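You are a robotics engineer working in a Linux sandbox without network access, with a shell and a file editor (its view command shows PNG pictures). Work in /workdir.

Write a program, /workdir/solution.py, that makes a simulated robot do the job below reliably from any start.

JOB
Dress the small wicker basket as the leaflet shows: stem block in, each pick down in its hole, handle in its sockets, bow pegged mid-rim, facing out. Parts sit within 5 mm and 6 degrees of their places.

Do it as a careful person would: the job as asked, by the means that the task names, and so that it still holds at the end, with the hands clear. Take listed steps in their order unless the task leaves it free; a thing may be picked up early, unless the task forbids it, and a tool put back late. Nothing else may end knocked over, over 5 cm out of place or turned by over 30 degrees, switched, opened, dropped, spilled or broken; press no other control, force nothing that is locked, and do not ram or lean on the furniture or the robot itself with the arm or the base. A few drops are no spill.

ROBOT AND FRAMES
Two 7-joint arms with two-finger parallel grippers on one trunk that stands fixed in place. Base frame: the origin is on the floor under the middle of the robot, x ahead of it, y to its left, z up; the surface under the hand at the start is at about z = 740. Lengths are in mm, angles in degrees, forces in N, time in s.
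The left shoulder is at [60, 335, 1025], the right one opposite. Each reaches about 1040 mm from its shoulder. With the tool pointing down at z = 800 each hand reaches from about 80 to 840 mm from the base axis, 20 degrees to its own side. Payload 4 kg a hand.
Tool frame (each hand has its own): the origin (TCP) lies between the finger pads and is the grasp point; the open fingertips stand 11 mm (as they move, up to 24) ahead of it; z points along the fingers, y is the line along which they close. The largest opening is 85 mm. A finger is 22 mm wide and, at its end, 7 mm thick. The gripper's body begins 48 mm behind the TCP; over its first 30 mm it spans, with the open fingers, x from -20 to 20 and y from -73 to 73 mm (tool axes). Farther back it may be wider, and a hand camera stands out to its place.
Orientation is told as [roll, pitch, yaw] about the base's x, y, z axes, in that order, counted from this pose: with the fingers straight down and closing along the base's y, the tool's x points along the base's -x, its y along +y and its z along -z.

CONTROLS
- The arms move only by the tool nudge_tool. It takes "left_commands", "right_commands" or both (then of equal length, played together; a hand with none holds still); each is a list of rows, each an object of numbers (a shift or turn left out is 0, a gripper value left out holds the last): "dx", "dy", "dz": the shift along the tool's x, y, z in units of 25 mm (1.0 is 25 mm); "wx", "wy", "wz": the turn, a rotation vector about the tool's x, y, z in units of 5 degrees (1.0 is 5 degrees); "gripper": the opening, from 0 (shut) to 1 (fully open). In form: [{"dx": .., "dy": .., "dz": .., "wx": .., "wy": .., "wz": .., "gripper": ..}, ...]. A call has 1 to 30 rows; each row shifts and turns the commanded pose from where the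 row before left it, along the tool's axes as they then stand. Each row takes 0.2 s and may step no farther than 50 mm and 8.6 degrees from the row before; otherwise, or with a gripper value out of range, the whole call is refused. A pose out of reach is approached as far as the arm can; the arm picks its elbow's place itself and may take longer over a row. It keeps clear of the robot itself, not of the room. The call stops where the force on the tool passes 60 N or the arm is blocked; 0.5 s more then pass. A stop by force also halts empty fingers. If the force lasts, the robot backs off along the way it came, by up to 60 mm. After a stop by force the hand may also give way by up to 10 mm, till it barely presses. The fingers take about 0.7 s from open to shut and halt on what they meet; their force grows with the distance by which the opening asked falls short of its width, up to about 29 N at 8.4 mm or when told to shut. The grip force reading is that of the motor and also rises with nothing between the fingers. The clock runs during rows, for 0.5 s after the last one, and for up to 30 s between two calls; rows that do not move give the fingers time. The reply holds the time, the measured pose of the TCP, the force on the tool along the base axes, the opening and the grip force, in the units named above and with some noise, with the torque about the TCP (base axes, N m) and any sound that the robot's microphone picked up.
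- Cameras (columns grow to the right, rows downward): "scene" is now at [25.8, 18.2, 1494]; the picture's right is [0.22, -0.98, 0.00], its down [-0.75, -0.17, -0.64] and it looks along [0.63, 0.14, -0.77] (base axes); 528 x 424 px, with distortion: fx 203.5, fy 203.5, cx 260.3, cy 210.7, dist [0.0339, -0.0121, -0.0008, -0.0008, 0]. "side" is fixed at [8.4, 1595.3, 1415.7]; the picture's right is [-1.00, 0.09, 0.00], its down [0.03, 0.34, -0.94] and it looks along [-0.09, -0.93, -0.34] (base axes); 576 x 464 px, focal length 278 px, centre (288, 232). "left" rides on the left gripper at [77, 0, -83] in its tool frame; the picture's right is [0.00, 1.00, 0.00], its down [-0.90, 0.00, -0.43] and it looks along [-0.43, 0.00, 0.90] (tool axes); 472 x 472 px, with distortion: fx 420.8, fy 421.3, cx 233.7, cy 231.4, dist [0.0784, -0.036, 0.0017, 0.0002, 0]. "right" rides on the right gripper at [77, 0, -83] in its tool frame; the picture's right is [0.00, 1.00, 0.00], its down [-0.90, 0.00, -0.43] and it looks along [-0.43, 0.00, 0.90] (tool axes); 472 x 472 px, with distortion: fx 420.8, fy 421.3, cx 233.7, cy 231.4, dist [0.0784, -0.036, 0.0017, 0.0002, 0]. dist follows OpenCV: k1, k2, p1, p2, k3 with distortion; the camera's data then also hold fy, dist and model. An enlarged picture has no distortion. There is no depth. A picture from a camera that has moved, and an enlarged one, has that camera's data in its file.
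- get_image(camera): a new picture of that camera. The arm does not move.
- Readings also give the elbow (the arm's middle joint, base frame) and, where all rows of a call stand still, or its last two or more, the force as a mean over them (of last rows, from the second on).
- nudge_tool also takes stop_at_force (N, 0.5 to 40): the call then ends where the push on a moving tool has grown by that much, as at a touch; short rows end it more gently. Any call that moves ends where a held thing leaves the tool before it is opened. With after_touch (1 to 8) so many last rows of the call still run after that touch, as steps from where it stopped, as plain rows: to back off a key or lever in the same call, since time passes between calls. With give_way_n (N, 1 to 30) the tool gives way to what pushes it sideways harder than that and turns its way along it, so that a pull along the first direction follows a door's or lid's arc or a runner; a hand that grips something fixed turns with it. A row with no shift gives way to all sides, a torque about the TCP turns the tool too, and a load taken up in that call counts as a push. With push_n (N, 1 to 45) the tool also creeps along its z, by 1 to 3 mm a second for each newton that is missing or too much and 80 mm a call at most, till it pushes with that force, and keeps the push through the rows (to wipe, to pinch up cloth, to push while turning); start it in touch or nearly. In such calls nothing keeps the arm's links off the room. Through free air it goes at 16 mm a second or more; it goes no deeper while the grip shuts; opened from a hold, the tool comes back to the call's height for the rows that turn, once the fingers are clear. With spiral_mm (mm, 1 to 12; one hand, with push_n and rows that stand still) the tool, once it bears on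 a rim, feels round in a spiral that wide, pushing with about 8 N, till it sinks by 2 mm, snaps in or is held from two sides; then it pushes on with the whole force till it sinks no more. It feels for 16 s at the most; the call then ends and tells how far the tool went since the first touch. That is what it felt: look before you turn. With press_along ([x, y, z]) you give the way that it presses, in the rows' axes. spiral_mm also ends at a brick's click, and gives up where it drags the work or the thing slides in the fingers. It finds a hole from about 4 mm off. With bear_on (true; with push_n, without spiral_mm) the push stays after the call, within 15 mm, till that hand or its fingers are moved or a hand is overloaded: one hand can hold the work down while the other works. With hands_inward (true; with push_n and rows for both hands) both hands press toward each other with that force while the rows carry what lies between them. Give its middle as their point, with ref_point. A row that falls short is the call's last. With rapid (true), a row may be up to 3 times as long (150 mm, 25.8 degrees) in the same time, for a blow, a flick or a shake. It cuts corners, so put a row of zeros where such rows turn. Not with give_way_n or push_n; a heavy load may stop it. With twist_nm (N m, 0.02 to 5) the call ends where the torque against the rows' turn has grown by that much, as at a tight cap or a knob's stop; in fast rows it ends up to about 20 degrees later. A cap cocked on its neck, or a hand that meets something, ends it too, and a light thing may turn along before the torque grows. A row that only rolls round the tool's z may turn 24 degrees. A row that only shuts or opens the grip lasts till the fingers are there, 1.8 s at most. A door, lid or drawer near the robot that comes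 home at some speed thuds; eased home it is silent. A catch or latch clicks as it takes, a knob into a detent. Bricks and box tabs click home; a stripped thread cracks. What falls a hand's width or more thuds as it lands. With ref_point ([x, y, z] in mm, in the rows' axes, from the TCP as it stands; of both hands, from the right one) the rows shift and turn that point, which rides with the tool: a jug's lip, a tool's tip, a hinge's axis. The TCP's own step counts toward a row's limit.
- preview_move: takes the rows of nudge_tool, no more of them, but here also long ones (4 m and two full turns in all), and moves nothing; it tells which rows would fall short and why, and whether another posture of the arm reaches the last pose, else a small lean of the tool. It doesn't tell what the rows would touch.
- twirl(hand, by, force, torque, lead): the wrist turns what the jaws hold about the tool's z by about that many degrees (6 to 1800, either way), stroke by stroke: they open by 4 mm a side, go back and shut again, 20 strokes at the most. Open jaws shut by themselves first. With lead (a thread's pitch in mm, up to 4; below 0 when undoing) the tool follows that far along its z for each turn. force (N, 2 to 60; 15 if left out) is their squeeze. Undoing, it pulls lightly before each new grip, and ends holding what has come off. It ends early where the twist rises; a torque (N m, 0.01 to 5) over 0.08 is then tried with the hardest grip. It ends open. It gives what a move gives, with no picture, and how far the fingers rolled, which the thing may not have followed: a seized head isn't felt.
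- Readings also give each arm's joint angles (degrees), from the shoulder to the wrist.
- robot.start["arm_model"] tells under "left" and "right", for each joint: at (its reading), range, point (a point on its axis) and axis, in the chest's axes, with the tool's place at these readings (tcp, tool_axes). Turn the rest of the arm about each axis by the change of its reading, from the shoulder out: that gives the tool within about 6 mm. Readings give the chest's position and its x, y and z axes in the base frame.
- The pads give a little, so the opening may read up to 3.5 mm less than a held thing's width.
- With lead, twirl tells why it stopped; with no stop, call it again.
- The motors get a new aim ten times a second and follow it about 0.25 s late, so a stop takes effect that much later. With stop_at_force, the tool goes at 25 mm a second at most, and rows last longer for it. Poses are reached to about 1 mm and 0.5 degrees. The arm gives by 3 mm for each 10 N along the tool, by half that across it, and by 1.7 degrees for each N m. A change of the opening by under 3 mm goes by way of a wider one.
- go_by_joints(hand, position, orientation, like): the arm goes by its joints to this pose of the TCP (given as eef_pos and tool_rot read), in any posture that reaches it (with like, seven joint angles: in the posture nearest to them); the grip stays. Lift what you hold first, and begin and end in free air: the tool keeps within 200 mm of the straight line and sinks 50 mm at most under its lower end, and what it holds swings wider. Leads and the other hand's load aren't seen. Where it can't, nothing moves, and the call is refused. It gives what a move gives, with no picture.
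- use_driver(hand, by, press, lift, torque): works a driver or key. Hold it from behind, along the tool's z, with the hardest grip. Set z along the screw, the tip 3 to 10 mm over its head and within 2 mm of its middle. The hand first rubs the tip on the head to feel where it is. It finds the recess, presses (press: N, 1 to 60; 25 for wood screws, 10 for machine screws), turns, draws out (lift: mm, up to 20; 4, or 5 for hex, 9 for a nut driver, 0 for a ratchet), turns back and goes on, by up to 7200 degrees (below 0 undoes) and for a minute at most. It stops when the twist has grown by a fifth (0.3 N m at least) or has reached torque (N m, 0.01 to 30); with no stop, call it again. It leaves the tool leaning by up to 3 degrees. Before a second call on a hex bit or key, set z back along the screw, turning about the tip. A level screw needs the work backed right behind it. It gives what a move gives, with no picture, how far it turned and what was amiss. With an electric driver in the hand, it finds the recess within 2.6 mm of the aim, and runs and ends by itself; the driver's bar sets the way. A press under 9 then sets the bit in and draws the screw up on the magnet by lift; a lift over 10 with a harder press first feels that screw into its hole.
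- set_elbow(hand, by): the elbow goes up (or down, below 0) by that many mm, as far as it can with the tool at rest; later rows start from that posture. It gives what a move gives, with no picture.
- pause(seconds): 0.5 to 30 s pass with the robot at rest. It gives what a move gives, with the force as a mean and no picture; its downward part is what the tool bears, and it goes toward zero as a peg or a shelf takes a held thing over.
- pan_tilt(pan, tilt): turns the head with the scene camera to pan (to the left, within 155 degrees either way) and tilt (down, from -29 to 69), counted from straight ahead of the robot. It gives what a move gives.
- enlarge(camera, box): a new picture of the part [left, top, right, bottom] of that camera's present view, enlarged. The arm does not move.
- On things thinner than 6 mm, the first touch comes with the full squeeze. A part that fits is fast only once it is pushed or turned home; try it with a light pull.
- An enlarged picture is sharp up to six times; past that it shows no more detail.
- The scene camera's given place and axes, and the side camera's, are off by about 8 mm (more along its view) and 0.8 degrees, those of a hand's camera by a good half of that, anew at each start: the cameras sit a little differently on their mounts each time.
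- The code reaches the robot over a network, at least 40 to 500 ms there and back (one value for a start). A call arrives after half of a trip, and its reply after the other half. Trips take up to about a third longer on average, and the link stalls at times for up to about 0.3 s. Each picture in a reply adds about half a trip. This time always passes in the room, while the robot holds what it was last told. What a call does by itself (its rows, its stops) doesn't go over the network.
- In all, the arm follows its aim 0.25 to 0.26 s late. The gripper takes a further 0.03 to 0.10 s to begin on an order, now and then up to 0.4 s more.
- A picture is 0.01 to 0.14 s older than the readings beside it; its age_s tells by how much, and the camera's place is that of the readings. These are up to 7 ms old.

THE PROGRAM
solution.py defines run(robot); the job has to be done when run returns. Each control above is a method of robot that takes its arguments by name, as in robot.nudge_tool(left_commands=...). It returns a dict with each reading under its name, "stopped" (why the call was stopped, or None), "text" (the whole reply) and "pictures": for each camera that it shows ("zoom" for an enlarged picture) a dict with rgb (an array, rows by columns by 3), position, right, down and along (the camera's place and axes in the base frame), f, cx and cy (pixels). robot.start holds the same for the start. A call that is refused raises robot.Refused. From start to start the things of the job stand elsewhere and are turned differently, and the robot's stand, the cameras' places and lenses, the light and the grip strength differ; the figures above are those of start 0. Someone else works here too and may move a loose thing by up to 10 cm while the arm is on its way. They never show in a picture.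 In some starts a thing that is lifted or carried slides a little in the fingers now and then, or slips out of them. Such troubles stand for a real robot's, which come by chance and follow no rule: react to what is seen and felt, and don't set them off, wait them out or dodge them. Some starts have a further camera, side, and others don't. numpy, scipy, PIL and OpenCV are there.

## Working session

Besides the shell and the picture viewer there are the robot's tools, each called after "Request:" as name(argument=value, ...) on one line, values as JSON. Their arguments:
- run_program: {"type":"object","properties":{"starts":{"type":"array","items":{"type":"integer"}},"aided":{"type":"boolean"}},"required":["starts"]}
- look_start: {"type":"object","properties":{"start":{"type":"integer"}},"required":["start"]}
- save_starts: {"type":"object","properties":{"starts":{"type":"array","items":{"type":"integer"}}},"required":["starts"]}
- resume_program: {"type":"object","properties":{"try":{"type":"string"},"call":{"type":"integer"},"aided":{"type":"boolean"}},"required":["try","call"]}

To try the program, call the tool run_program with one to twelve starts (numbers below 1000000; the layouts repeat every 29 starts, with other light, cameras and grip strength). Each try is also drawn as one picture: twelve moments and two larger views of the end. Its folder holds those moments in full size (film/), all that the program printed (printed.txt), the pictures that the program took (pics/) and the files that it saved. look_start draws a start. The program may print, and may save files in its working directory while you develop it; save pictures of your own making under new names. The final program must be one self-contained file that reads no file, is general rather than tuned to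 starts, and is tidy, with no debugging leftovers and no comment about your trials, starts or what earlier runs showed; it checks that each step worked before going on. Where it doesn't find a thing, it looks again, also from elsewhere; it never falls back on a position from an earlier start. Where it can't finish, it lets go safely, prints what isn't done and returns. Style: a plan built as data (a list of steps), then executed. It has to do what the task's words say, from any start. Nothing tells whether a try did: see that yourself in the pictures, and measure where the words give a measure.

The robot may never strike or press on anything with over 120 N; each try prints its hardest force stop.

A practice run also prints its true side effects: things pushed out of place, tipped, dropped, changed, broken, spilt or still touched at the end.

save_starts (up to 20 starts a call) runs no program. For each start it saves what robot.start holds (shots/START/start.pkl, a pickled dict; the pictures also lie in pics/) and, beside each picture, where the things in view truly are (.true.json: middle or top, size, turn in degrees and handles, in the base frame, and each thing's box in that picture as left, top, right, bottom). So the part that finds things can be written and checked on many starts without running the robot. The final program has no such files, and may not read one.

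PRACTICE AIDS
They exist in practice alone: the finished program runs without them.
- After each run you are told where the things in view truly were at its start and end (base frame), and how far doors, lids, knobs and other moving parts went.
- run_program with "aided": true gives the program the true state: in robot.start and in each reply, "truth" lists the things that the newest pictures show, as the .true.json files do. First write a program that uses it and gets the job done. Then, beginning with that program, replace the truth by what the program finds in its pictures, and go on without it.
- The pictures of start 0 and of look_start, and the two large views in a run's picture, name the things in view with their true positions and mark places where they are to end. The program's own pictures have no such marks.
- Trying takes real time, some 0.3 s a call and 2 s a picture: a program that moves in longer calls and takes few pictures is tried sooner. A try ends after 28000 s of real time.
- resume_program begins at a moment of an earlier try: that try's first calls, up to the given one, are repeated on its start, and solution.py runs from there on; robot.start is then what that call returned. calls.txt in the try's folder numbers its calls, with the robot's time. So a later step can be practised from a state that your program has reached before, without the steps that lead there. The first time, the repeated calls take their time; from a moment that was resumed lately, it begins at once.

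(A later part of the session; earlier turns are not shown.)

Request:
run_program(starts=[1,6,8,9,17,20,24,31,33,45,52,55], aided=true)

```text
start 1: the program ran to its end; ended at 56 s after 44 calls; force stops 0; side effects: none; picture: runs/011_start1/film.png
truly, at the start (base frame, mm): small wicker basket middle [655.0, 114.0, 795.0], turned -90.0 degrees; drilled stem block middle [486.0, 92.0, 762.0], turned -72.0 degrees; red berry pick middle [545.0, -191.0, 827.0], turned -90.0 degrees; cotton boll pick middle [470.0, 333.0, 825.0], turned -90.0 degrees; yellow star pick middle [471.0, -114.0, 833.0], turned -90.0 degrees; yellow star pick middle [546.0, 410.0, 833.0], turned -90.0 degrees; cotton boll pick middle [470.0, -191.0, 825.0], turned -90.0 degrees; red berry pick middle [471.0, 409.0, 827.0], turned -90.0 degrees; eucalyptus pick middle [544.0, 333.0, 835.0], turned -90.0 degrees; willow leaf pick middle [619.0, -114.0, 853.0], turned -90.0 degrees; willow leaf pick middle [619.0, 410.0, 853.0], turned -90.0 degrees; willow leaf pick middle [619.0, -190.0, 853.0], turned -90.0 degrees; willow leaf pick middle [619.0, 335.0, 853.0], turned -90.0 degrees; eucalyptus pick middle [544.0, -115.0, 835.0], turned -90.0 degrees; twisted basket handle middle [605.0, 508.0, 849.0], turned 0.0 degrees; pegged gingham bow middle [589.0, -288.0, 826.0], turned -90.0 degrees
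truly, at the end (base frame, mm): small wicker basket middle [655.0, 114.0, 795.0], turned -90.0 degrees; drilled stem block middle [486.0, 92.0, 762.0], turned -72.0 degrees; red berry pick middle [545.0, -191.0, 827.0], turned -90.0 degrees; cotton boll pick middle [470.0, 333.0, 825.0], turned -90.0 degrees; yellow star pick middle [471.0, -114.0, 833.0], turned -90.0 degrees; yellow star pick middle [546.0, 410.0, 833.0], turned -90.0 degrees; cotton boll pick middle [470.0, -191.0, 825.0], turned -90.0 degrees; red berry pick middle [471.0, 409.0, 827.0], turned -90.0 degrees; eucalyptus pick middle [544.0, 333.0, 835.0], turned -90.0 degrees; willow leaf pick middle [619.0, -114.0, 853.0], turned -90.0 degrees; willow leaf pick middle [619.0, 410.0, 853.0], turned -90.0 degrees; willow leaf pick middle [619.0, -190.0, 853.0], turned -90.0 degrees; willow leaf pick middle [619.0, 335.0, 853.0], turned -90.0 degrees; eucalyptus pick middle [544.0, -115.0, 835.0], turned -90.0 degrees; twisted basket handle middle [605.0, 508.0, 849.0], turned 0.0 degrees; pegged gingham bow middle [589.0, -288.0, 826.0], turned -90.0 degrees
left [-15.   -5.1  19.7  93.   -3.9  83.7  35.1] [ 339.9  499.8 1149.5] 7.299999999999999 None
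right [-16.5  -5.   18.3  92.9  -4.   83.7  35.1] [ 340.  -500.1 1149.9] 6.200000000000001 None
handle left [-0.47  0.67  1.58] [-13.5  16.   16.8  82.7 -18.8  61.   34.9] [ 173.7  364.8 1427.1] 
rack left [ 0.74 -0.25 -1.22] [  4.    2.4  10.1 101.3  -3.2  51.1   7.5] [  77.6  334.2 1448.2] 
basket left [1.33 0.62 0.38] [ 27.4  24.5   3.   71.7  10.2  61.3 -28.4] [ 217.6  254.5 1406.6] 
block left [-0.45  1.61 -1.22] [ 44.6  12.1   3.7 112.6  24.7  38.5 -58.2] [ 127.2  272.7 1433.2] 
[[-0.7, 0.6, -0.3], [1.0, -1.5, 1.9], [-0.7, 0.8, -1.0], [0.6, -1.2, 1.0], [0.1, 1.1, 0.4]]
[[0.5, -1.0, -0.7], [0.3, 0.2, -0.7], [0.3, 0.2, 1.6], [0.2, 0.8, -0.5], [0.0, 0.3, 0.6]]
[[-0.1, -2.2, -0.0], [-0.5, 1.4, -0.4], [0.5, 0.9, 0.2], [-0.1, -1.1, 1.5], [0.1, -0.1, -0.0]]
{'stopped': None, 'text': 'left hand would fall short: row 1, 2 (row 1: joint 4 at its end (1 is at the shoulder); short by 102.0 mm and 6.0 degrees; another posture of the arm reaches the last pose)', 'left hand would fall short': 'row 1, 2 (row 1: joint 4 at its end (1 is at the shoulder); short by 102.0 mm and 6.0 degrees; another posture of the arm reaches the last pose)', 'pictures': {}}
every row is in reach
[ 25.6 -10.6  51.8  93.8   3.8  83.6  26.1]
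bow right [ 1.28 -2.41  1.48] [ 3.7  9.7 -1.7 99.9  3.5 45.6 -7.2] [ 131.4 -331.3 1437.6] 
rack right [ 1.13  2.75 -0.92] [ 22.7   8.8  -7.7  94.   16.3  56.3 -36.8] [ 121.2 -311.5 1443.4] 
block right [-2.28  0.16 -0.42] [ 45.2  26.5 -13.2  91.8  29.3  45.  -53.7] [ 195.2 -202.4 1400. ] 
[-2.7 -5.8 31.  92.8 -2.8 84.2 33.6]

start 6: the program ran to its end; ended at 68 s after 44 calls; force stops 0; side effects: none; picture: runs/011_start6/film.png
truly, at the start (base frame, mm): small wicker basket middle [666.0, 147.0, 795.0], turned -86.0 degrees; drilled stem block middle [532.0, 220.0, 762.0], turned -93.0 degrees; red berry pick middle [595.0, -141.0, 827.0], turned -90.0 degrees; cotton boll pick middle [520.0, 383.0, 825.0], turned -90.0 degrees; yellow star pick middle [521.0, -64.0, 833.0], turned -90.0 degrees; yellow star pick middle [596.0, 460.0, 833.0], turned -90.0 degrees; cotton boll pick middle [520.0, -141.0, 825.0], turned -90.0 degrees; red berry pick middle [521.0, 459.0, 827.0], turned -90.0 degrees; eucalyptus pick middle [594.0, 383.0, 835.0], turned -90.0 degrees; willow leaf pick middle [669.0, -64.0, 853.0], turned -90.0 degrees; willow leaf pick middle [669.0, 460.0, 853.0], turned -90.0 degrees; willow leaf pick middle [669.0, -140.0, 853.0], turned -90.0 degrees; willow leaf pick middle [669.0, 385.0, 853.0], turned -90.0 degrees; eucalyptus pick middle [594.0, -65.0, 835.0], turned -90.0 degrees; twisted basket handle middle [655.0, 558.0, 849.0], turned 0.0 degrees; pegged gingham bow middle [639.0, -238.0, 826.0], turned -90.0 degrees
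truly, at the end (base frame, mm): small wicker basket middle [666.0, 147.0, 795.0], turned -86.0 degrees; drilled stem block middle [532.0, 220.0, 762.0], turned -93.0 degrees; red berry pick middle [595.0, -141.0, 827.0], turned -90.0 degrees; cotton boll pick middle [520.0, 383.0, 825.0], turned -90.0 degrees; yellow star pick middle [521.0, -64.0, 833.0], turned -90.0 degrees; yellow star pick middle [596.0, 460.0, 833.0], turned -90.0 degrees; cotton boll pick middle [520.0, -141.0, 825.0], turned -90.0 degrees; red berry pick middle [521.0, 459.0, 827.0], turned -90.0 degrees; eucalyptus pick middle [594.0, 383.0, 835.0], turned -90.0 degrees; willow leaf pick middle [669.0, -64.0, 853.0], turned -90.0 degrees; willow leaf pick middle [669.0, 460.0, 853.0], turned -90.0 degrees; willow leaf pick middle [669.0, -140.0, 853.0], turned -90.0 degrees; willow leaf pick middle [669.0, 385.0, 853.0], turned -90.0 degrees; eucalyptus pick middle [594.0, -65.0, 835.0], turned -90.0 degrees; twisted basket handle middle [655.0, 558.0, 849.0], turned 0.0 degrees; pegged gingham bow middle [639.0, -238.0, 826.0], turned -90.0 degrees
left [-15.4  -5.2  19.6  93.   -4.1  83.7  35.4] [ 339.6  500.3 1149.7] 7.199999999999999 None
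right [-15.9  -4.9  19.1  92.7  -4.2  84.   35. ] [ 340.4 -499.9 1150.1] 9.4 None
handle left [ 0.63 -0.33  0.38] [-17.7  25.6  17.5  68.9 -22.1  66.2  37.5] [ 234.5  391.2 1404. ] 
rack left [1.44 2.75 0.48] [ -0.5  10.4  15.4  92.  -11.1  54.   19.6] [ 137.9  334.4 1436.8] 
basket left [-1.67 -2.08  1.28] [ 30.3  23.8  13.2  73.1   3.3  60.  -20.5] [ 211.6  246.3 1409.7] 
block left [-0.05 -0.79 -1.52] [ 31.6   9.2  14.3 116.9  10.1  30.6 -25.6] [ 121.2  298.1 1440.2] 
[[1.2, -0.3, -0.0], [-0.6, 1.0, -0.4], [-1.2, -0.7, 0.3], [1.0, -0.6, 0.6], [-0.1, 0.4, -0.3]]
[[0.3, 0.6, 0.7], [0.3, 0.0, -0.3], [0.2, -1.1, -0.9], [-0.3, 0.7, -0.0], [-0.0, -0.3, 0.7]]
[[-1.0, -0.7, -0.5], [0.3, 1.0, -0.3], [0.3, 0.0, 0.6], [0.4, 0.1, 0.4], [0.6, -0.2, 0.7]]
{'stopped': None, 'text': 'left hand would fall short: row 1, 2 (row 1: joint 4 at its end (1 is at the shoulder); short by 98.0 mm and 6.0 degrees; another posture of the arm reaches the last pose)', 'left hand would fall short': 'row 1, 2 (row 1: joint 4 at its end (1 is at the shoulder); short by 98.0 mm and 6.0 degrees; another posture of the arm reaches the last pose)', 'pictures': {}}
every row is in reach
[12.7 -7.7 43.1 93.8 -0.1 83.  30.5]
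bow right [-1.42 -0.31  1.28] [ 10.8  16.9  -1.5  90.5   7.7  48.4 -15.9] [ 179.1 -311.6 1428.9] 
rack right [ 0.03  0.25 -3.42] [ 29.4  17.6  -2.9  82.9  16.2  59.1 -37.7] [ 172.6 -274.4 1426.4] 
block right [ 1.52 -0.24  1.58] [ 54.2  43.5  -7.   59.9  23.5  58.7 -47.7] [ 236.3  -94.4 1330.7] 
[ 2.8 -6.8 35.  93.3 -1.5 83.7 32.4]

start 8: the program ran to its end; ended at 61 s after 44 calls; force stops 0; side effects: none; picture: runs/011_start8/film.png
truly, at the start (base frame, mm): small wicker basket middle [733.0, 115.0, 795.0], turned -92.0 degrees; drilled stem block middle [570.0, 62.0, 762.0], turned -86.0 degrees; red berry pick middle [645.0, -191.0, 827.0], turned -90.0 degrees; cotton boll pick middle [570.0, 333.0, 825.0], turned -90.0 degrees; yellow star pick middle [571.0, -114.0, 833.0], turned -90.0 degrees; yellow star pick middle [646.0, 410.0, 833.0], turned -90.0 degrees; cotton boll pick middle [570.0, -191.0, 825.0], turned -90.0 degrees; red berry pick middle [571.0, 409.0, 827.0], turned -90.0 degrees; eucalyptus pick middle [644.0, 333.0, 835.0], turned -90.0 degrees; willow leaf pick middle [719.0, -114.0, 853.0], turned -90.0 degrees; willow leaf pick middle [719.0, 410.0, 853.0], turned -90.0 degrees; willow leaf pick middle [719.0, -190.0, 853.0], turned -90.0 degrees; willow leaf pick middle [719.0, 335.0, 853.0], turned -90.0 degrees; eucalyptus pick middle [644.0, -115.0, 835.0], turned -90.0 degrees; twisted basket handle middle [705.0, 508.0, 849.0], turned 0.0 degrees; pegged gingham bow middle [689.0, -288.0, 826.0], turned -90.0 degrees
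truly, at the end (base frame, mm): small wicker basket middle [733.0, 115.0, 795.0], turned -92.0 degrees; drilled stem block middle [570.0, 62.0, 762.0], turned -86.0 degrees; red berry pick middle [645.0, -191.0, 827.0], turned -90.0 degrees; cotton boll pick middle [570.0, 333.0, 825.0], turned -90.0 degrees; yellow star pick middle [571.0, -114.0, 833.0], turned -90.0 degrees; yellow star pick middle [646.0, 410.0, 833.0], turned -90.0 degrees; cotton boll pick middle [570.0, -191.0, 825.0], turned -90.0 degrees; red berry pick middle [571.0, 409.0, 827.0], turned -90.0 degrees; eucalyptus pick middle [644.0, 333.0, 835.0], turned -90.0 degrees; willow leaf pick middle [719.0, -114.0, 853.0], turned -90.0 degrees; willow leaf pick middle [719.0, 410.0, 853.0], turned -90.0 degrees; willow leaf pick middle [719.0, -190.0, 853.0], turned -90.0 degrees; willow leaf pick middle [719.0, 335.0, 853.0], turned -90.0 degrees; eucalyptus pick middle [644.0, -115.0, 835.0], turned -90.0 degrees; twisted basket handle middle [705.0, 508.0, 849.0], turned 0.0 degrees; pegged gingham bow middle [689.0, -288.0, 826.0], turned -90.0 degrees
left [-16.2  -4.8  18.8  92.6  -4.2  84.   35.2] [ 340.3  500.2 1150.1] 9.3 None
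right [-15.3  -5.2  19.4  93.   -3.9  83.6  35. ] [ 339.9 -499.7 1149.8] 6.1 None
handle left [-0.97  1.97  4.08] [-12.2  28.9  16.4  63.1 -19.8  66.7  29.6] [ 259.2  377.2 1394.3] 
rack left [ 1.24 -2.65 -1.42] [ 7.4 16.2 16.  84.9 -9.  54.9 10.7] [ 180.2  317.8 1429.1] 
basket left [-0.47  1.92  0.48] [ 29.   35.3  15.2  54.3  -1.2  67.5 -18.2] [ 276.8  217.1 1367.8] 
block left [ 0.85 -0.69  0.18] [ 52.4  22.9  20.9  97.8   9.2  39.9 -40.6] [ 164.5  200.1 1408. ] 
[[-0.2, -0.1, -1.1], [0.1, -0.2, -0.2], [-0.8, -0.4, 0.1], [-0.8, -0.3, -0.1], [1.1, -0.6, 0.4]]
[[-0.1, 1.7, -0.6], [-0.9, -0.1, -0.7], [0.8, -0.0, 0.3], [0.6, -0.9, 0.6], [-0.0, -0.3, -0.9]]
[[1.1, 1.5, 2.2], [-1.8, -0.1, -1.4], [0.3, -0.2, -0.5], [0.0, -0.2, -0.1], [0.1, -0.2, -0.0]]
{'stopped': None, 'text': 'left hand would fall short: row 1, 2 (row 1: joint 4 at its end (1 is at the shoulder); short by 97.0 mm and 8.0 degrees; another posture of the arm reaches the last pose)', 'left hand would fall short': 'row 1, 2 (row 1: joint 4 at its end (1 is at the shoulder); short by 97.0 mm and 8.0 degrees; another posture of the arm reaches the last pose)', 'pictures': {}}
every row is in reach
[ 29.3 -10.7  54.8  93.7   4.1  83.2  25.8]
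bow right [ 0.68 -1.01 -0.52] [ 7.2 22.5  4.6 82.5 -0.7 50.  -3.2] [ 219.1 -314.7 1413.9] 
rack right [ 1.23  0.05 -1.52] [ 26.5  20.4   5.4  78.3   8.7  58.3 -25. ] [ 195.2 -269.1 1419.1] 
block right [0.52 0.86 0.88] [ 43.6  30.   -0.4  84.5  14.5  43.6 -32.4] [ 214.7 -187.5 1389.2] 
[ 5.1 -6.7 37.5 93.3 -1.4 83.7 32.7]

start 9: the program ran to its end; ended at 57 s after 44 calls; force stops 0; side effects: none; picture: runs/011_start9/film.png
truly, at the start (base frame, mm): small wicker basket middle [549.0, 57.0, 795.0], turned -93.0 degrees; drilled stem block middle [401.0, 35.0, 762.0], turned -87.0 degrees; red berry pick middle [495.0, -241.0, 827.0], turned -90.0 degrees; cotton boll pick middle [420.0, 283.0, 825.0], turned -90.0 degrees; yellow star pick middle [421.0, -164.0, 833.0], turned -90.0 degrees; yellow star pick middle [496.0, 360.0, 833.0], turned -90.0 degrees; cotton boll pick middle [420.0, -241.0, 825.0], turned -90.0 degrees; red berry pick middle [421.0, 359.0, 827.0], turned -90.0 degrees; eucalyptus pick middle [494.0, 283.0, 835.0], turned -90.0 degrees; willow leaf pick middle [569.0, -164.0, 853.0], turned -90.0 degrees; willow leaf pick middle [569.0, 360.0, 853.0], turned -90.0 degrees; willow leaf pick middle [569.0, -240.0, 853.0], turned -90.0 degrees; willow leaf pick middle [569.0, 285.0, 853.0], turned -90.0 degrees; eucalyptus pick middle [494.0, -165.0, 835.0], turned -90.0 degrees; twisted basket handle middle [555.0, 458.0, 849.0], turned 0.0 degrees; pegged gingham bow middle [539.0, -338.0, 826.0], turned -90.0 degrees
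truly, at the end (base frame, mm): small wicker basket middle [549.0, 57.0, 795.0], turned -93.0 degrees; drilled stem block middle [401.0, 35.0, 762.0], turned -87.0 degrees; red berry pick middle [495.0, -241.0, 827.0], turned -90.0 degrees; cotton boll pick middle [420.0, 283.0, 825.0], turned -90.0 degrees; yellow star pick middle [421.0, -164.0, 833.0], turned -90.0 degrees; yellow star pick middle [496.0, 360.0, 833.0], turned -90.0 degrees; cotton boll pick middle [420.0, -241.0, 825.0], turned -90.0 degrees; red berry pick middle [421.0, 359.0, 827.0], turned -90.0 degrees; eucalyptus pick middle [494.0, 283.0, 835.0], turned -90.0 degrees; willow leaf pick middle [569.0, -164.0, 853.0], turned -90.0 degrees; willow leaf pick middle [569.0, 360.0, 853.0], turned -90.0 degrees; willow leaf pick middle [569.0, -240.0, 853.0], turned -90.0 degrees; willow leaf pick middle [569.0, 285.0, 853.0], turned -90.0 degrees; eucalyptus pick middle [494.0, -165.0, 835.0], turned -90.0 degrees; twisted basket handle middle [555.0, 458.0, 849.0], turned 0.0 degrees; pegged gingham bow middle [539.0, -338.0, 826.0], turned -90.0 degrees
left [-18.4  -5.   16.8  92.9  -4.3  83.7  35.3] [ 339.7  499.7 1149.7] 6.1 None
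right [-19.   -4.9  16.3  92.8  -4.4  83.7  35.4] [ 340.3 -500.2 1150. ] 6.1 None
handle left [ 0.23 -0.43  0.28] [-12.2   6.9  11.   94.1 -13.   56.6  27.9] [ 110.7  344.6 1442.2] 
rack left [-0.46 -0.45 -0.12] [  1.1  -4.3  -2.  107.6   1.5  51.7  -3.8] [  31.2  336.3 1442.1] 
basket left [ 1.23  0.52 -0.32] [ 28.9  17.1 -13.8  83.5  23.1  62.3 -49.1] [ 168.   275.7 1429.4] 
block left [-0.95 -0.19  1.28] [ 45.3  12.  -16.3 113.2  34.7  48.  -82.9] [ 126.2  272.2 1438.8] 
[[0.4, -0.6, -0.1], [-0.4, 0.5, -0.3], [0.5, -0.2, -0.4], [0.7, -0.1, 1.0], [-1.1, -0.3, -0.4]]
[[0.2, 1.3, -0.6], [-0.5, 0.1, 0.6], [0.7, 0.3, -0.5], [-0.2, -1.0, 0.8], [-0.5, 0.2, -0.6]]
[[-0.6, -0.0, 0.3], [-0.2, -0.1, 0.2], [0.2, -0.2, -0.5], [0.3, -0.2, 0.4], [0.1, 0.6, -0.2]]
{'stopped': None, 'text': 'left hand would fall short: row 1, 2 (row 1: joint 4 at its end (1 is at the shoulder); short by 113.0 mm and 6.0 degrees; another posture of the arm reaches the last pose)', 'left hand would fall short': 'row 1, 2 (row 1: joint 4 at its end (1 is at the shoulder); short by 113.0 mm and 6.0 degrees; another posture of the arm reaches the last pose)', 'pictures': {}}
every row is in reach
[25.6 -9.9 52.  93.8  3.2 83.3 26.5]
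bow right [ 0.18  0.79 -0.62] [ -4.2   3.1  -2.1 107.9  -0.9  44.4   2.8] [  83.4 -336.5 1443.2] 
rack right [ 0.23 -0.95  1.58] [  9.8  -0.7 -15.  103.9  12.6  54.2 -30.2] [  53.3 -336.4 1446.1] 
block right [-0.68  1.16  0.48] [ 40.4  16.4 -24.3 108.4  35.7  43.  -66.4] [ 149.7 -259.3 1430.5] 
[-1.1 -5.5 32.9 93.1 -3.  83.7 34.4]

start 17: the program ran to its end; ended at 50 s after 44 calls; force stops 0; side effects: none; picture: runs/011_start17/film.png
truly, at the start (base frame, mm): small wicker basket middle [723.0, 136.0, 795.0], turned -87.0 degrees; drilled stem block middle [546.0, 134.0, 762.0], turned -105.0 degrees; red berry pick middle [595.0, -141.0, 827.0], turned -90.0 degrees; cotton boll pick middle [520.0, 383.0, 825.0], turned -90.0 degrees; yellow star pick middle [521.0, -64.0, 833.0], turned -90.0 degrees; yellow star pick middle [596.0, 460.0, 833.0], turned -90.0 degrees; cotton boll pick middle [520.0, -141.0, 825.0], turned -90.0 degrees; red berry pick middle [521.0, 459.0, 827.0], turned -90.0 degrees; eucalyptus pick middle [594.0, 383.0, 835.0], turned -90.0 degrees; willow leaf pick middle [669.0, -64.0, 853.0], turned -90.0 degrees; willow leaf pick middle [669.0, 460.0, 853.0], turned -90.0 degrees; willow leaf pick middle [669.0, -140.0, 853.0], turned -90.0 degrees; willow leaf pick middle [669.0, 385.0, 853.0], turned -90.0 degrees; eucalyptus pick middle [594.0, -65.0, 835.0], turned -90.0 degrees; twisted basket handle middle [655.0, 558.0, 849.0], turned 0.0 degrees; pegged gingham bow middle [639.0, -238.0, 826.0], turned -90.0 degrees
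truly, at the end (base frame, mm): small wicker basket middle [723.0, 136.0, 795.0], turned -87.0 degrees; drilled stem block middle [546.0, 134.0, 762.0], turned -105.0 degrees; red berry pick middle [595.0, -141.0, 827.0], turned -90.0 degrees; cotton boll pick middle [520.0, 383.0, 825.0], turned -90.0 degrees; yellow star pick middle [521.0, -64.0, 833.0], turned -90.0 degrees; yellow star pick middle [596.0, 460.0, 833.0], turned -90.0 degrees; cotton boll pick middle [520.0, -141.0, 825.0], turned -90.0 degrees; red berry pick middle [521.0, 459.0, 827.0], turned -90.0 degrees; eucalyptus pick middle [594.0, 383.0, 835.0], turned -90.0 degrees; willow leaf pick middle [669.0, -64.0, 853.0], turned -90.0 degrees; willow leaf pick middle [669.0, 460.0, 853.0], turned -90.0 degrees; willow leaf pick middle [669.0, -140.0, 853.0], turned -90.0 degrees; willow leaf pick middle [669.0, 385.0, 853.0], turned -90.0 degrees; eucalyptus pick middle [594.0, -65.0, 835.0], turned -90.0 degrees; twisted basket handle middle [655.0, 558.0, 849.0], turned 0.0 degrees; pegged gingham bow middle [639.0, -238.0, 826.0], turned -90.0 degrees
left [-19.3  -4.8  16.1  92.6  -4.4  84.   35.7] [ 339.8  500.6 1150.4] 6.6 None
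right [-15.8  -4.9  19.   92.8  -4.1  83.8  35.1] [ 340.4 -499.6 1149.7] 6.0 None
handle left [1.13 1.77 2.98] [-17.8  25.8  18.1  68.2 -22.7  67.   38. ] [ 234.7  390.6 1400.4] 
rack left [ 2.74  0.55 -0.22] [  0.5  10.5  16.1  92.1 -11.1  53.6  18.9] [ 137.5  335.6 1436. ] 
basket left [-3.37 -2.98 -3.32] [ 28.6  32.3  15.   60.3  -0.5  64.3 -17.6] [ 259.2  225.2 1381.8] 
block left [-0.35 -1.69  3.38] [ 45.1  15.   17.7 108.4  12.   35.6 -37.3] [ 144.1  257.1 1431.1] 
[[-2.2, 1.9, -2.1], [0.3, 0.2, 0.3], [1.5, 0.4, 0.8], [-0.6, -0.1, -1.0], [-0.7, -0.1, -0.9]]
[[-0.3, -0.4, 0.7], [-0.1, -0.8, -0.3], [0.4, 0.6, 0.1], [1.0, -1.8, 1.2], [-0.5, 0.9, -1.6]]
[[-0.4, -1.0, -0.9], [1.0, 0.4, 1.1], [-0.2, 1.2, -0.4], [-0.0, 0.2, 0.7], [-0.8, -1.3, -0.1]]
{'stopped': None, 'text': 'left hand would fall short: row 1, 2 (row 1: joint 4 at its end (1 is at the shoulder); short by 95.0 mm and 8.0 degrees; another posture of the arm reaches the last pose)', 'left hand would fall short': 'row 1, 2 (row 1: joint 4 at its end (1 is at the shoulder); short by 95.0 mm and 8.0 degrees; another posture of the arm reaches the last pose)', 'pictures': {}}
every row is in reach
[ 23.9 -10.7  49.9  94.5   3.4  83.2  26. ]
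bow right [-1.42 -0.81  0.18] [ 10.6  16.8  -1.6  90.9   7.5  47.9 -15.8] [ 180.  -312.5 1428.5] 
rack right [ 1.43  0.25 -1.92] [ 29.3  17.6  -2.9  82.6  16.3  59.2 -37.7] [ 174.  -271.3 1423.2] 
block right [-0.18 -0.54  3.58] [ 47.   34.7  -7.4  76.1  22.8  50.1 -43.9] [ 228.5 -158.1 1373.1] 
[-2.4 -6.4 30.7 94.3 -2.4 82.9 33.3]

start 20: the program ran to its end; ended at 51 s after 44 calls; force stops 0; side effects: none; picture: runs/011_start20/film.png
truly, at the start (base frame, mm): small wicker basket middle [611.0, 174.0, 795.0], turned -105.0 degrees; drilled stem block middle [448.0, 129.0, 762.0], turned -92.0 degrees; red berry pick middle [495.0, -141.0, 827.0], turned -90.0 degrees; cotton boll pick middle [420.0, 383.0, 825.0], turned -90.0 degrees; yellow star pick middle [421.0, -64.0, 833.0], turned -90.0 degrees; yellow star pick middle [496.0, 460.0, 833.0], turned -90.0 degrees; cotton boll pick middle [420.0, -141.0, 825.0], turned -90.0 degrees; red berry pick middle [421.0, 459.0, 827.0], turned -90.0 degrees; eucalyptus pick middle [494.0, 383.0, 835.0], turned -90.0 degrees; willow leaf pick middle [569.0, -64.0, 853.0], turned -90.0 degrees; willow leaf pick middle [569.0, 460.0, 853.0], turned -90.0 degrees; willow leaf pick middle [569.0, -140.0, 853.0], turned -90.0 degrees; willow leaf pick middle [569.0, 385.0, 853.0], turned -90.0 degrees; eucalyptus pick middle [494.0, -65.0, 835.0], turned -90.0 degrees; twisted basket handle middle [555.0, 558.0, 849.0], turned 0.0 degrees; pegged gingham bow middle [539.0, -238.0, 826.0], turned -90.0 degrees
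truly, at the end (base frame, mm): small wicker basket middle [611.0, 174.0, 795.0], turned -105.0 degrees; drilled stem block middle [448.0, 129.0, 762.0], turned -92.0 degrees; red berry pick middle [495.0, -141.0, 827.0], turned -90.0 degrees; cotton boll pick middle [420.0, 383.0, 825.0], turned -90.0 degrees; yellow star pick middle [421.0, -64.0, 833.0], turned -90.0 degrees; yellow star pick middle [496.0, 460.0, 833.0], turned -90.0 degrees; cotton boll pick middle [420.0, -141.0, 825.0], turned -90.0 degrees; red berry pick middle [421.0, 459.0, 827.0], turned -90.0 degrees; eucalyptus pick middle [494.0, 383.0, 835.0], turned -90.0 degrees; willow leaf pick middle [569.0, -64.0, 853.0], turned -90.0 degrees; willow leaf pick middle [569.0, 460.0, 853.0], turned -90.0 degrees; willow leaf pick middle [569.0, -140.0, 853.0], turned -90.0 degrees; willow leaf pick middle [569.0, 385.0, 853.0], turned -90.0 degrees; eucalyptus pick middle [494.0, -65.0, 835.0], turned -90.0 degrees; twisted basket handle middle [555.0, 558.0, 849.0], turned 0.0 degrees; pegged gingham bow middle [539.0, -238.0, 826.0], turned -90.0 degrees
left [-16.3  -5.   18.9  93.   -4.3  83.7  35.5] [ 339.6  500.  1149.5] 6.7 None
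right [-5.  -5.8 28.4 93.2 -2.8 83.5 33.6] [ 340.1 -500.2 1149.8] 5.9 None
handle left [0.33 1.17 1.28] [-19.8  13.6  20.   86.1 -22.3  62.6  45.5] [ 152.7  368.4 1435.1] 
rack left [-2.36 -1.75 -2.12] [ -5.1  -3.4  10.9 107.1  -7.2  52.2  19.2] [  36.2  332.8 1442.6] 
basket left [ 3.03 -1.58  2.38] [ 18.   16.2  -4.2  83.8  12.   57.2 -26.4] [ 173.   300.  1429.1] 
block left [-1.25  3.81 -0.12] [ 34.    5.7  -7.7 120.7  28.7  37.9 -61.7] [  98.1  310.5 1445.8] 
[[0.7, 0.3, -0.3], [-0.6, -0.1, -0.4], [-0.5, -0.8, -0.5], [-0.5, -0.5, -0.2], [0.5, -0.1, -0.1]]
[[-0.9, 0.1, -1.3], [-0.1, -0.1, 0.1], [0.2, -0.5, 0.3], [0.4, -0.0, 0.4], [0.4, -0.1, 0.6]]
[[1.4, -0.2, -0.4], [-0.3, -0.4, 0.3], [-1.5, 0.1, 0.2], [-0.1, 0.5, -0.6], [-0.1, 1.1, 0.5]]
{'stopped': None, 'text': 'left hand would fall short: row 1, 2 (row 1: joint 4 at its end (1 is at the shoulder); short by 103.0 mm and 7.0 degrees; another posture of the arm reaches the last pose)', 'left hand would fall short': 'row 1, 2 (row 1: joint 4 at its end (1 is at the shoulder); short by 103.0 mm and 7.0 degrees; another posture of the arm reaches the last pose)', 'pictures': {}}
every row is in reach
[22.3 -9.6 48.9 93.5  3.  83.8 26.7]
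bow right [ 1.58 -1.21 -0.32] [ 13.9   4.5  -1.1 106.3   8.9  45.2 -20.2] [  93.6 -327.2 1440.7] 
rack right [-2.57 -0.05 -0.32] [ 30.7   6.7 -10.9  96.5  20.8  59.3 -49.4] [ 103.8 -307.6 1442.9] 
block right [-0.38 -3.74 -1.42] [ 47.9  28.1 -18.2  90.2  34.1  48.5 -62.1] [ 193.1 -189.2 1397.2] 
[-1.9 -6.6 29.6 93.  -1.6 84.2 31.6]

start 24: the program ran to its end; ended at 56 s after 44 calls; force stops 0; side effects: none; picture: runs/011_start24/film.png
truly, at the start (base frame, mm): small wicker basket middle [535.0, 55.0, 795.0], turned -93.0 degrees; drilled stem block middle [344.0, 9.0, 762.0], turned -70.0 degrees; red berry pick middle [395.0, -241.0, 827.0], turned -90.0 degrees; cotton boll pick middle [320.0, 283.0, 825.0], turned -90.0 degrees; yellow star pick middle [321.0, -164.0, 833.0], turned -90.0 degrees; yellow star pick middle [396.0, 360.0, 833.0], turned -90.0 degrees; cotton boll pick middle [320.0, -241.0, 825.0], turned -90.0 degrees; red berry pick middle [321.0, 359.0, 827.0], turned -90.0 degrees; eucalyptus pick middle [394.0, 283.0, 835.0], turned -90.0 degrees; willow leaf pick middle [469.0, -164.0, 853.0], turned -90.0 degrees; willow leaf pick middle [469.0, 360.0, 853.0], turned -90.0 degrees; willow leaf pick middle [469.0, -240.0, 853.0], turned -90.0 degrees; willow leaf pick middle [469.0, 285.0, 853.0], turned -90.0 degrees; eucalyptus pick middle [394.0, -165.0, 835.0], turned -90.0 degrees; twisted basket handle middle [455.0, 458.0, 849.0], turned 0.0 degrees; pegged gingham bow middle [439.0, -338.0, 826.0], turned -90.0 degrees
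truly, at the end (base frame, mm): small wicker basket middle [535.0, 55.0, 795.0], turned -93.0 degrees; drilled stem block middle [344.0, 9.0, 762.0], turned -70.0 degrees; red berry pick middle [395.0, -241.0, 827.0], turned -90.0 degrees; cotton boll pick middle [320.0, 283.0, 825.0], turned -90.0 degrees; yellow star pick middle [321.0, -164.0, 833.0], turned -90.0 degrees; yellow star pick middle [396.0, 360.0, 833.0], turned -90.0 degrees; cotton boll pick middle [320.0, -241.0, 825.0], turned -90.0 degrees; red berry pick middle [321.0, 359.0, 827.0], turned -90.0 degrees; eucalyptus pick middle [394.0, 283.0, 835.0], turned -90.0 degrees; willow leaf pick middle [469.0, -164.0, 853.0], turned -90.0 degrees; willow leaf pick middle [469.0, 360.0, 853.0], turned -90.0 degrees; willow leaf pick middle [469.0, -240.0, 853.0], turned -90.0 degrees; willow leaf pick middle [469.0, 285.0, 853.0], turned -90.0 degrees; eucalyptus pick middle [394.0, -165.0, 835.0], turned -90.0 degrees; twisted basket handle middle [455.0, 458.0, 849.0], turned 0.0 degrees; pegged gingham bow middle [439.0, -338.0, 826.0], turned -90.0 degrees
left [-19.2  -4.8  16.1  92.7  -4.4  84.   35.6] [ 339.6  500.1 1150.2] 6.8999999999999995 None
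right [-15.6  -5.   19.2  92.8  -4.   83.8  35.1] [ 340.  -499.7 1150. ] 6.300000000000001 None
handle left [-1.57  2.07  1.98] [-16.   -5.9  12.6 106.6 -12.3  57.6  33.4] [  15.6  321.5 1445.1] 
rack left [ 1.44 -2.75 -2.42] [ -8.  -18.7  -9.  118.2  -2.6  55.   -0.3] [ -75.  317. 1422.] 
basket left [-0.17 -0.38  1.08] [ 13.2  18.9 -38.1  84.5  32.8  65.9 -57.8] [ 193.9  304.7 1423.8] 
block left [-0.45 -0.09  2.28] [ 36.9  14.6 -39.6 112.8  41.3  56.3 -98.7] [ 144.   275.  1433.5] 
[[-0.7, -0.6, -1.2], [0.3, 1.2, -0.0], [1.2, 0.5, 0.4], [-0.6, -0.4, -0.1], [0.4, -0.0, -1.1]]
[[0.8, 1.9, 1.2], [0.8, -0.5, 0.6], [-1.3, 0.1, -1.2], [0.5, -0.0, 0.3], [-0.0, -0.6, -0.7]]
[[1.8, 1.1, 0.9], [-0.5, 0.6, -0.6], [-0.4, -0.9, -0.6], [0.6, -0.8, 0.7], [-0.5, -0.0, 0.7]]
{'stopped': None, 'text': 'left hand would fall short: row 1, 2 (row 1: joint 4 at its end (1 is at the shoulder); short by 118.0 mm and 6.0 degrees; another posture of the arm reaches the last pose)', 'left hand would fall short': 'row 1, 2 (row 1: joint 4 at its end (1 is at the shoulder); short by 118.0 mm and 6.0 degrees; another posture of the arm reaches the last pose)', 'pictures': {}}
every row is in reach
[20.7 -8.3 50.  93.2  1.1 83.4 29.4]
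bow right [ 2.58 -0.91  2.08] [ -6.9 -10.8  -2.5 119.9  -3.   46.2   5.8] [ -18.6 -328.4 1438.1] 
rack right [-1.67 -1.45 -2.72] [ -3.9 -15.6 -28.8 114.8   4.   55.7 -27. ] [ -57.6 -326.  1430.9] 
block right [-0.98 -0.44  4.98] [ 20.1  14.4 -54.3 115.3  43.2  47.9 -79.3] [ 155.4 -301.5 1436.2] 
[-11.6  -5.5  21.7  93.7  -3.3  83.   33.6]

start 31: the program ran to its end; ended at 61 s after 44 calls; force stops 0; side effects: none; picture: runs/011_start31/film.png
truly, at the start (base frame, mm): small wicker basket middle [601.0, 44.0, 795.0], turned -83.0 degrees; drilled stem block middle [457.0, 49.0, 762.0], turned -97.0 degrees; red berry pick middle [495.0, -241.0, 827.0], turned -90.0 degrees; cotton boll pick middle [420.0, 283.0, 825.0], turned -90.0 degrees; yellow star pick middle [421.0, -164.0, 833.0], turned -90.0 degrees; yellow star pick middle [496.0, 360.0, 833.0], turned -90.0 degrees; cotton boll pick middle [420.0, -241.0, 825.0], turned -90.0 degrees; red berry pick middle [421.0, 360.0, 827.0], turned -90.0 degrees; eucalyptus pick middle [494.0, 283.0, 835.0], turned -90.0 degrees; willow leaf pick middle [569.0, -164.0, 853.0], turned -90.0 degrees; willow leaf pick middle [569.0, 360.0, 853.0], turned -90.0 degrees; willow leaf pick middle [569.0, -239.0, 853.0], turned -90.0 degrees; willow leaf pick middle [569.0, 285.0, 853.0], turned -90.0 degrees; eucalyptus pick middle [494.0, -165.0, 835.0], turned -90.0 degrees; twisted basket handle middle [555.0, 458.0, 849.0], turned 0.0 degrees; pegged gingham bow middle [539.0, -338.0, 826.0], turned -90.0 degrees
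truly, at the end (base frame, mm): small wicker basket middle [601.0, 44.0, 795.0], turned -83.0 degrees; drilled stem block middle [457.0, 49.0, 762.0], turned -97.0 degrees; red berry pick middle [495.0, -241.0, 827.0], turned -90.0 degrees; cotton boll pick middle [420.0, 283.0, 825.0], turned -90.0 degrees; yellow star pick middle [421.0, -164.0, 833.0], turned -90.0 degrees; yellow star pick middle [496.0, 360.0, 833.0], turned -90.0 degrees; cotton boll pick middle [420.0, -241.0, 825.0], turned -90.0 degrees; red berry pick middle [421.0, 360.0, 827.0], turned -90.0 degrees; eucalyptus pick middle [494.0, 283.0, 835.0], turned -90.0 degrees; willow leaf pick middle [569.0, -164.0, 853.0], turned -90.0 degrees; willow leaf pick middle [569.0, 360.0, 853.0], turned -90.0 degrees; willow leaf pick middle [569.0, -239.0, 853.0], turned -90.0 degrees; willow leaf pick middle [569.0, 285.0, 853.0], turned -90.0 degrees; eucalyptus pick middle [494.0, -165.0, 835.0], turned -90.0 degrees; twisted basket handle middle [555.0, 458.0, 849.0], turned 0.0 degrees; pegged gingham bow middle [539.0, -338.0, 826.0], turned -90.0 degrees
left [-16.8  -4.9  18.4  92.7  -4.4  84.   35.5] [ 339.9  500.  1150.2] 6.5 None
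right [-15.3  -5.1  19.4  92.9  -3.9  83.8  34.8] [ 339.6 -499.8 1149.9] 6.5 None
handle left [ 0.13 -0.73 -0.32] [-10.6   6.8  12.4  94.3 -12.5  56.4  27.4] [ 110.   343.1 1442.4] 
rack left [1.34 1.89 3.28] [  2.4  -4.4  -0.3 107.1   1.4  51.9  -3.5] [  29.9  337.8 1446.8] 
basket left [-2.27 -1.98 -1.32] [ 28.5  23.8 -12.8  73.9  22.9  64.6 -45.9] [ 211.3  255.  1410.6] 
block left [ 0.05  0.71 -1.92] [ 40.4  14.3 -11.7 110.5  32.9  43.8 -73. ] [ 142.9  270.2 1431.8] 
[[-0.7, 0.4, -1.2], [0.4, 0.5, 0.2], [0.3, -0.4, 0.2], [0.2, 0.6, 0.3], [0.2, 0.2, 0.1]]
[[-1.7, 0.8, -1.0], [1.4, 0.1, 0.6], [-0.3, -1.0, -0.3], [-0.8, 1.8, -1.4], [0.6, -1.1, 0.0]]
[[0.1, -0.3, -0.8], [0.0, 0.0, 0.4], [0.2, 0.1, -0.3], [0.4, -0.1, 0.8], [-1.1, 0.4, -0.3]]
{'stopped': None, 'text': 'left hand would fall short: row 1, 2 (row 1: joint 4 at its end (1 is at the shoulder); short by 108.0 mm and 7.0 degrees; another posture of the arm reaches the last pose)', 'left hand would fall short': 'row 1, 2 (row 1: joint 4 at its end (1 is at the shoulder); short by 108.0 mm and 7.0 degrees; another posture of the arm reaches the last pose)', 'pictures': {}}
every row is in reach
[13.6 -8.7 42.9 94.8  0.9 82.6 29.5]
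bow right [-0.32 -0.11 -0.62] [ -1.3   2.8   1.5 108.1  -2.   44.2   3.8] [  81.5 -336.  1446. ] 
rack right [ 2.73  2.68 -0.62] [ 13.2  -0.1 -12.  103.6  12.9  54.2 -30.6] [  58.8 -335.1 1447.6] 
block right [-3.98 -4.34 -1.12] [ 37.8  20.6 -21.4 102.4  33.8  42.3 -58.7] [ 182.  -243.5 1420.8] 
[-7.6 -5.6 26.  92.4 -3.2 84.1 33.8]

start 33: the program ran to its end; ended at 64 s after 44 calls; force stops 0; side effects: none; picture: runs/011_start33/film.png
truly, at the start (base frame, mm): small wicker basket middle [616.0, 134.0, 795.0], turned -91.0 degrees; drilled stem block middle [448.0, 154.0, 762.0], turned -106.0 degrees; red berry pick middle [495.0, -141.0, 827.0], turned -90.0 degrees; cotton boll pick middle [420.0, 383.0, 825.0], turned -90.0 degrees; yellow star pick middle [421.0, -64.0, 833.0], turned -90.0 degrees; yellow star pick middle [496.0, 460.0, 833.0], turned -90.0 degrees; cotton boll pick middle [420.0, -141.0, 825.0], turned -90.0 degrees; red berry pick middle [421.0, 459.0, 827.0], turned -90.0 degrees; eucalyptus pick middle [494.0, 383.0, 835.0], turned -90.0 degrees; willow leaf pick middle [569.0, -64.0, 853.0], turned -90.0 degrees; willow leaf pick middle [569.0, 460.0, 853.0], turned -90.0 degrees; willow leaf pick middle [569.0, -140.0, 853.0], turned -90.0 degrees; willow leaf pick middle [569.0, 385.0, 853.0], turned -90.0 degrees; eucalyptus pick middle [494.0, -65.0, 835.0], turned -90.0 degrees; twisted basket handle middle [555.0, 558.0, 849.0], turned 0.0 degrees; pegged gingham bow middle [539.0, -238.0, 826.0], turned -90.0 degrees
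truly, at the end (base frame, mm): small wicker basket middle [616.0, 134.0, 795.0], turned -91.0 degrees; drilled stem block middle [448.0, 154.0, 762.0], turned -106.0 degrees; red berry pick middle [495.0, -141.0, 827.0], turned -90.0 degrees; cotton boll pick middle [420.0, 383.0, 825.0], turned -90.0 degrees; yellow star pick middle [421.0, -64.0, 833.0], turned -90.0 degrees; yellow star pick middle [496.0, 460.0, 833.0], turned -90.0 degrees; cotton boll pick middle [420.0, -141.0, 825.0], turned -90.0 degrees; red berry pick middle [421.0, 459.0, 827.0], turned -90.0 degrees; eucalyptus pick middle [494.0, 383.0, 835.0], turned -90.0 degrees; willow leaf pick middle [569.0, -64.0, 853.0], turned -90.0 degrees; willow leaf pick middle [569.0, 460.0, 853.0], turned -90.0 degrees; willow leaf pick middle [569.0, -140.0, 853.0], turned -90.0 degrees; willow leaf pick middle [569.0, 385.0, 853.0], turned -90.0 degrees; eucalyptus pick middle [494.0, -65.0, 835.0], turned -90.0 degrees; twisted basket handle middle [555.0, 558.0, 849.0], turned 0.0 degrees; pegged gingham bow middle [539.0, -238.0, 826.0], turned -90.0 degrees
left [-16.3  -5.2  18.7  93.1  -4.1  83.4  35.4] [ 339.6  500.1 1149.5] 7.3 None
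right [-16.9  -5.   18.1  92.8  -4.2  83.8  35.2] [ 340.  -500.  1150.3] 6.4 None
handle left [1.33 2.47 2.08] [-19.8  14.1  20.1  85.1 -22.2  63.6  44.9] [ 153.9  369.2 1432.5] 
rack left [-4.06 -0.35 -3.02] [ -5.8  -3.6  10.9 107.5  -8.1  52.   20.5] [  35.5  332.9 1443. ] 
basket left [ 3.23 -0.68 -4.72] [ 21.5  19.2  -6.1  80.8  15.6  58.4 -32.4] [ 189.7  285.1 1420.6] 
block left [-1.25 -1.49  2.18] [ 30.4   3.8  -8.  122.3  26.8  36.8 -57.3] [  84.6  320.4 1443.1] 
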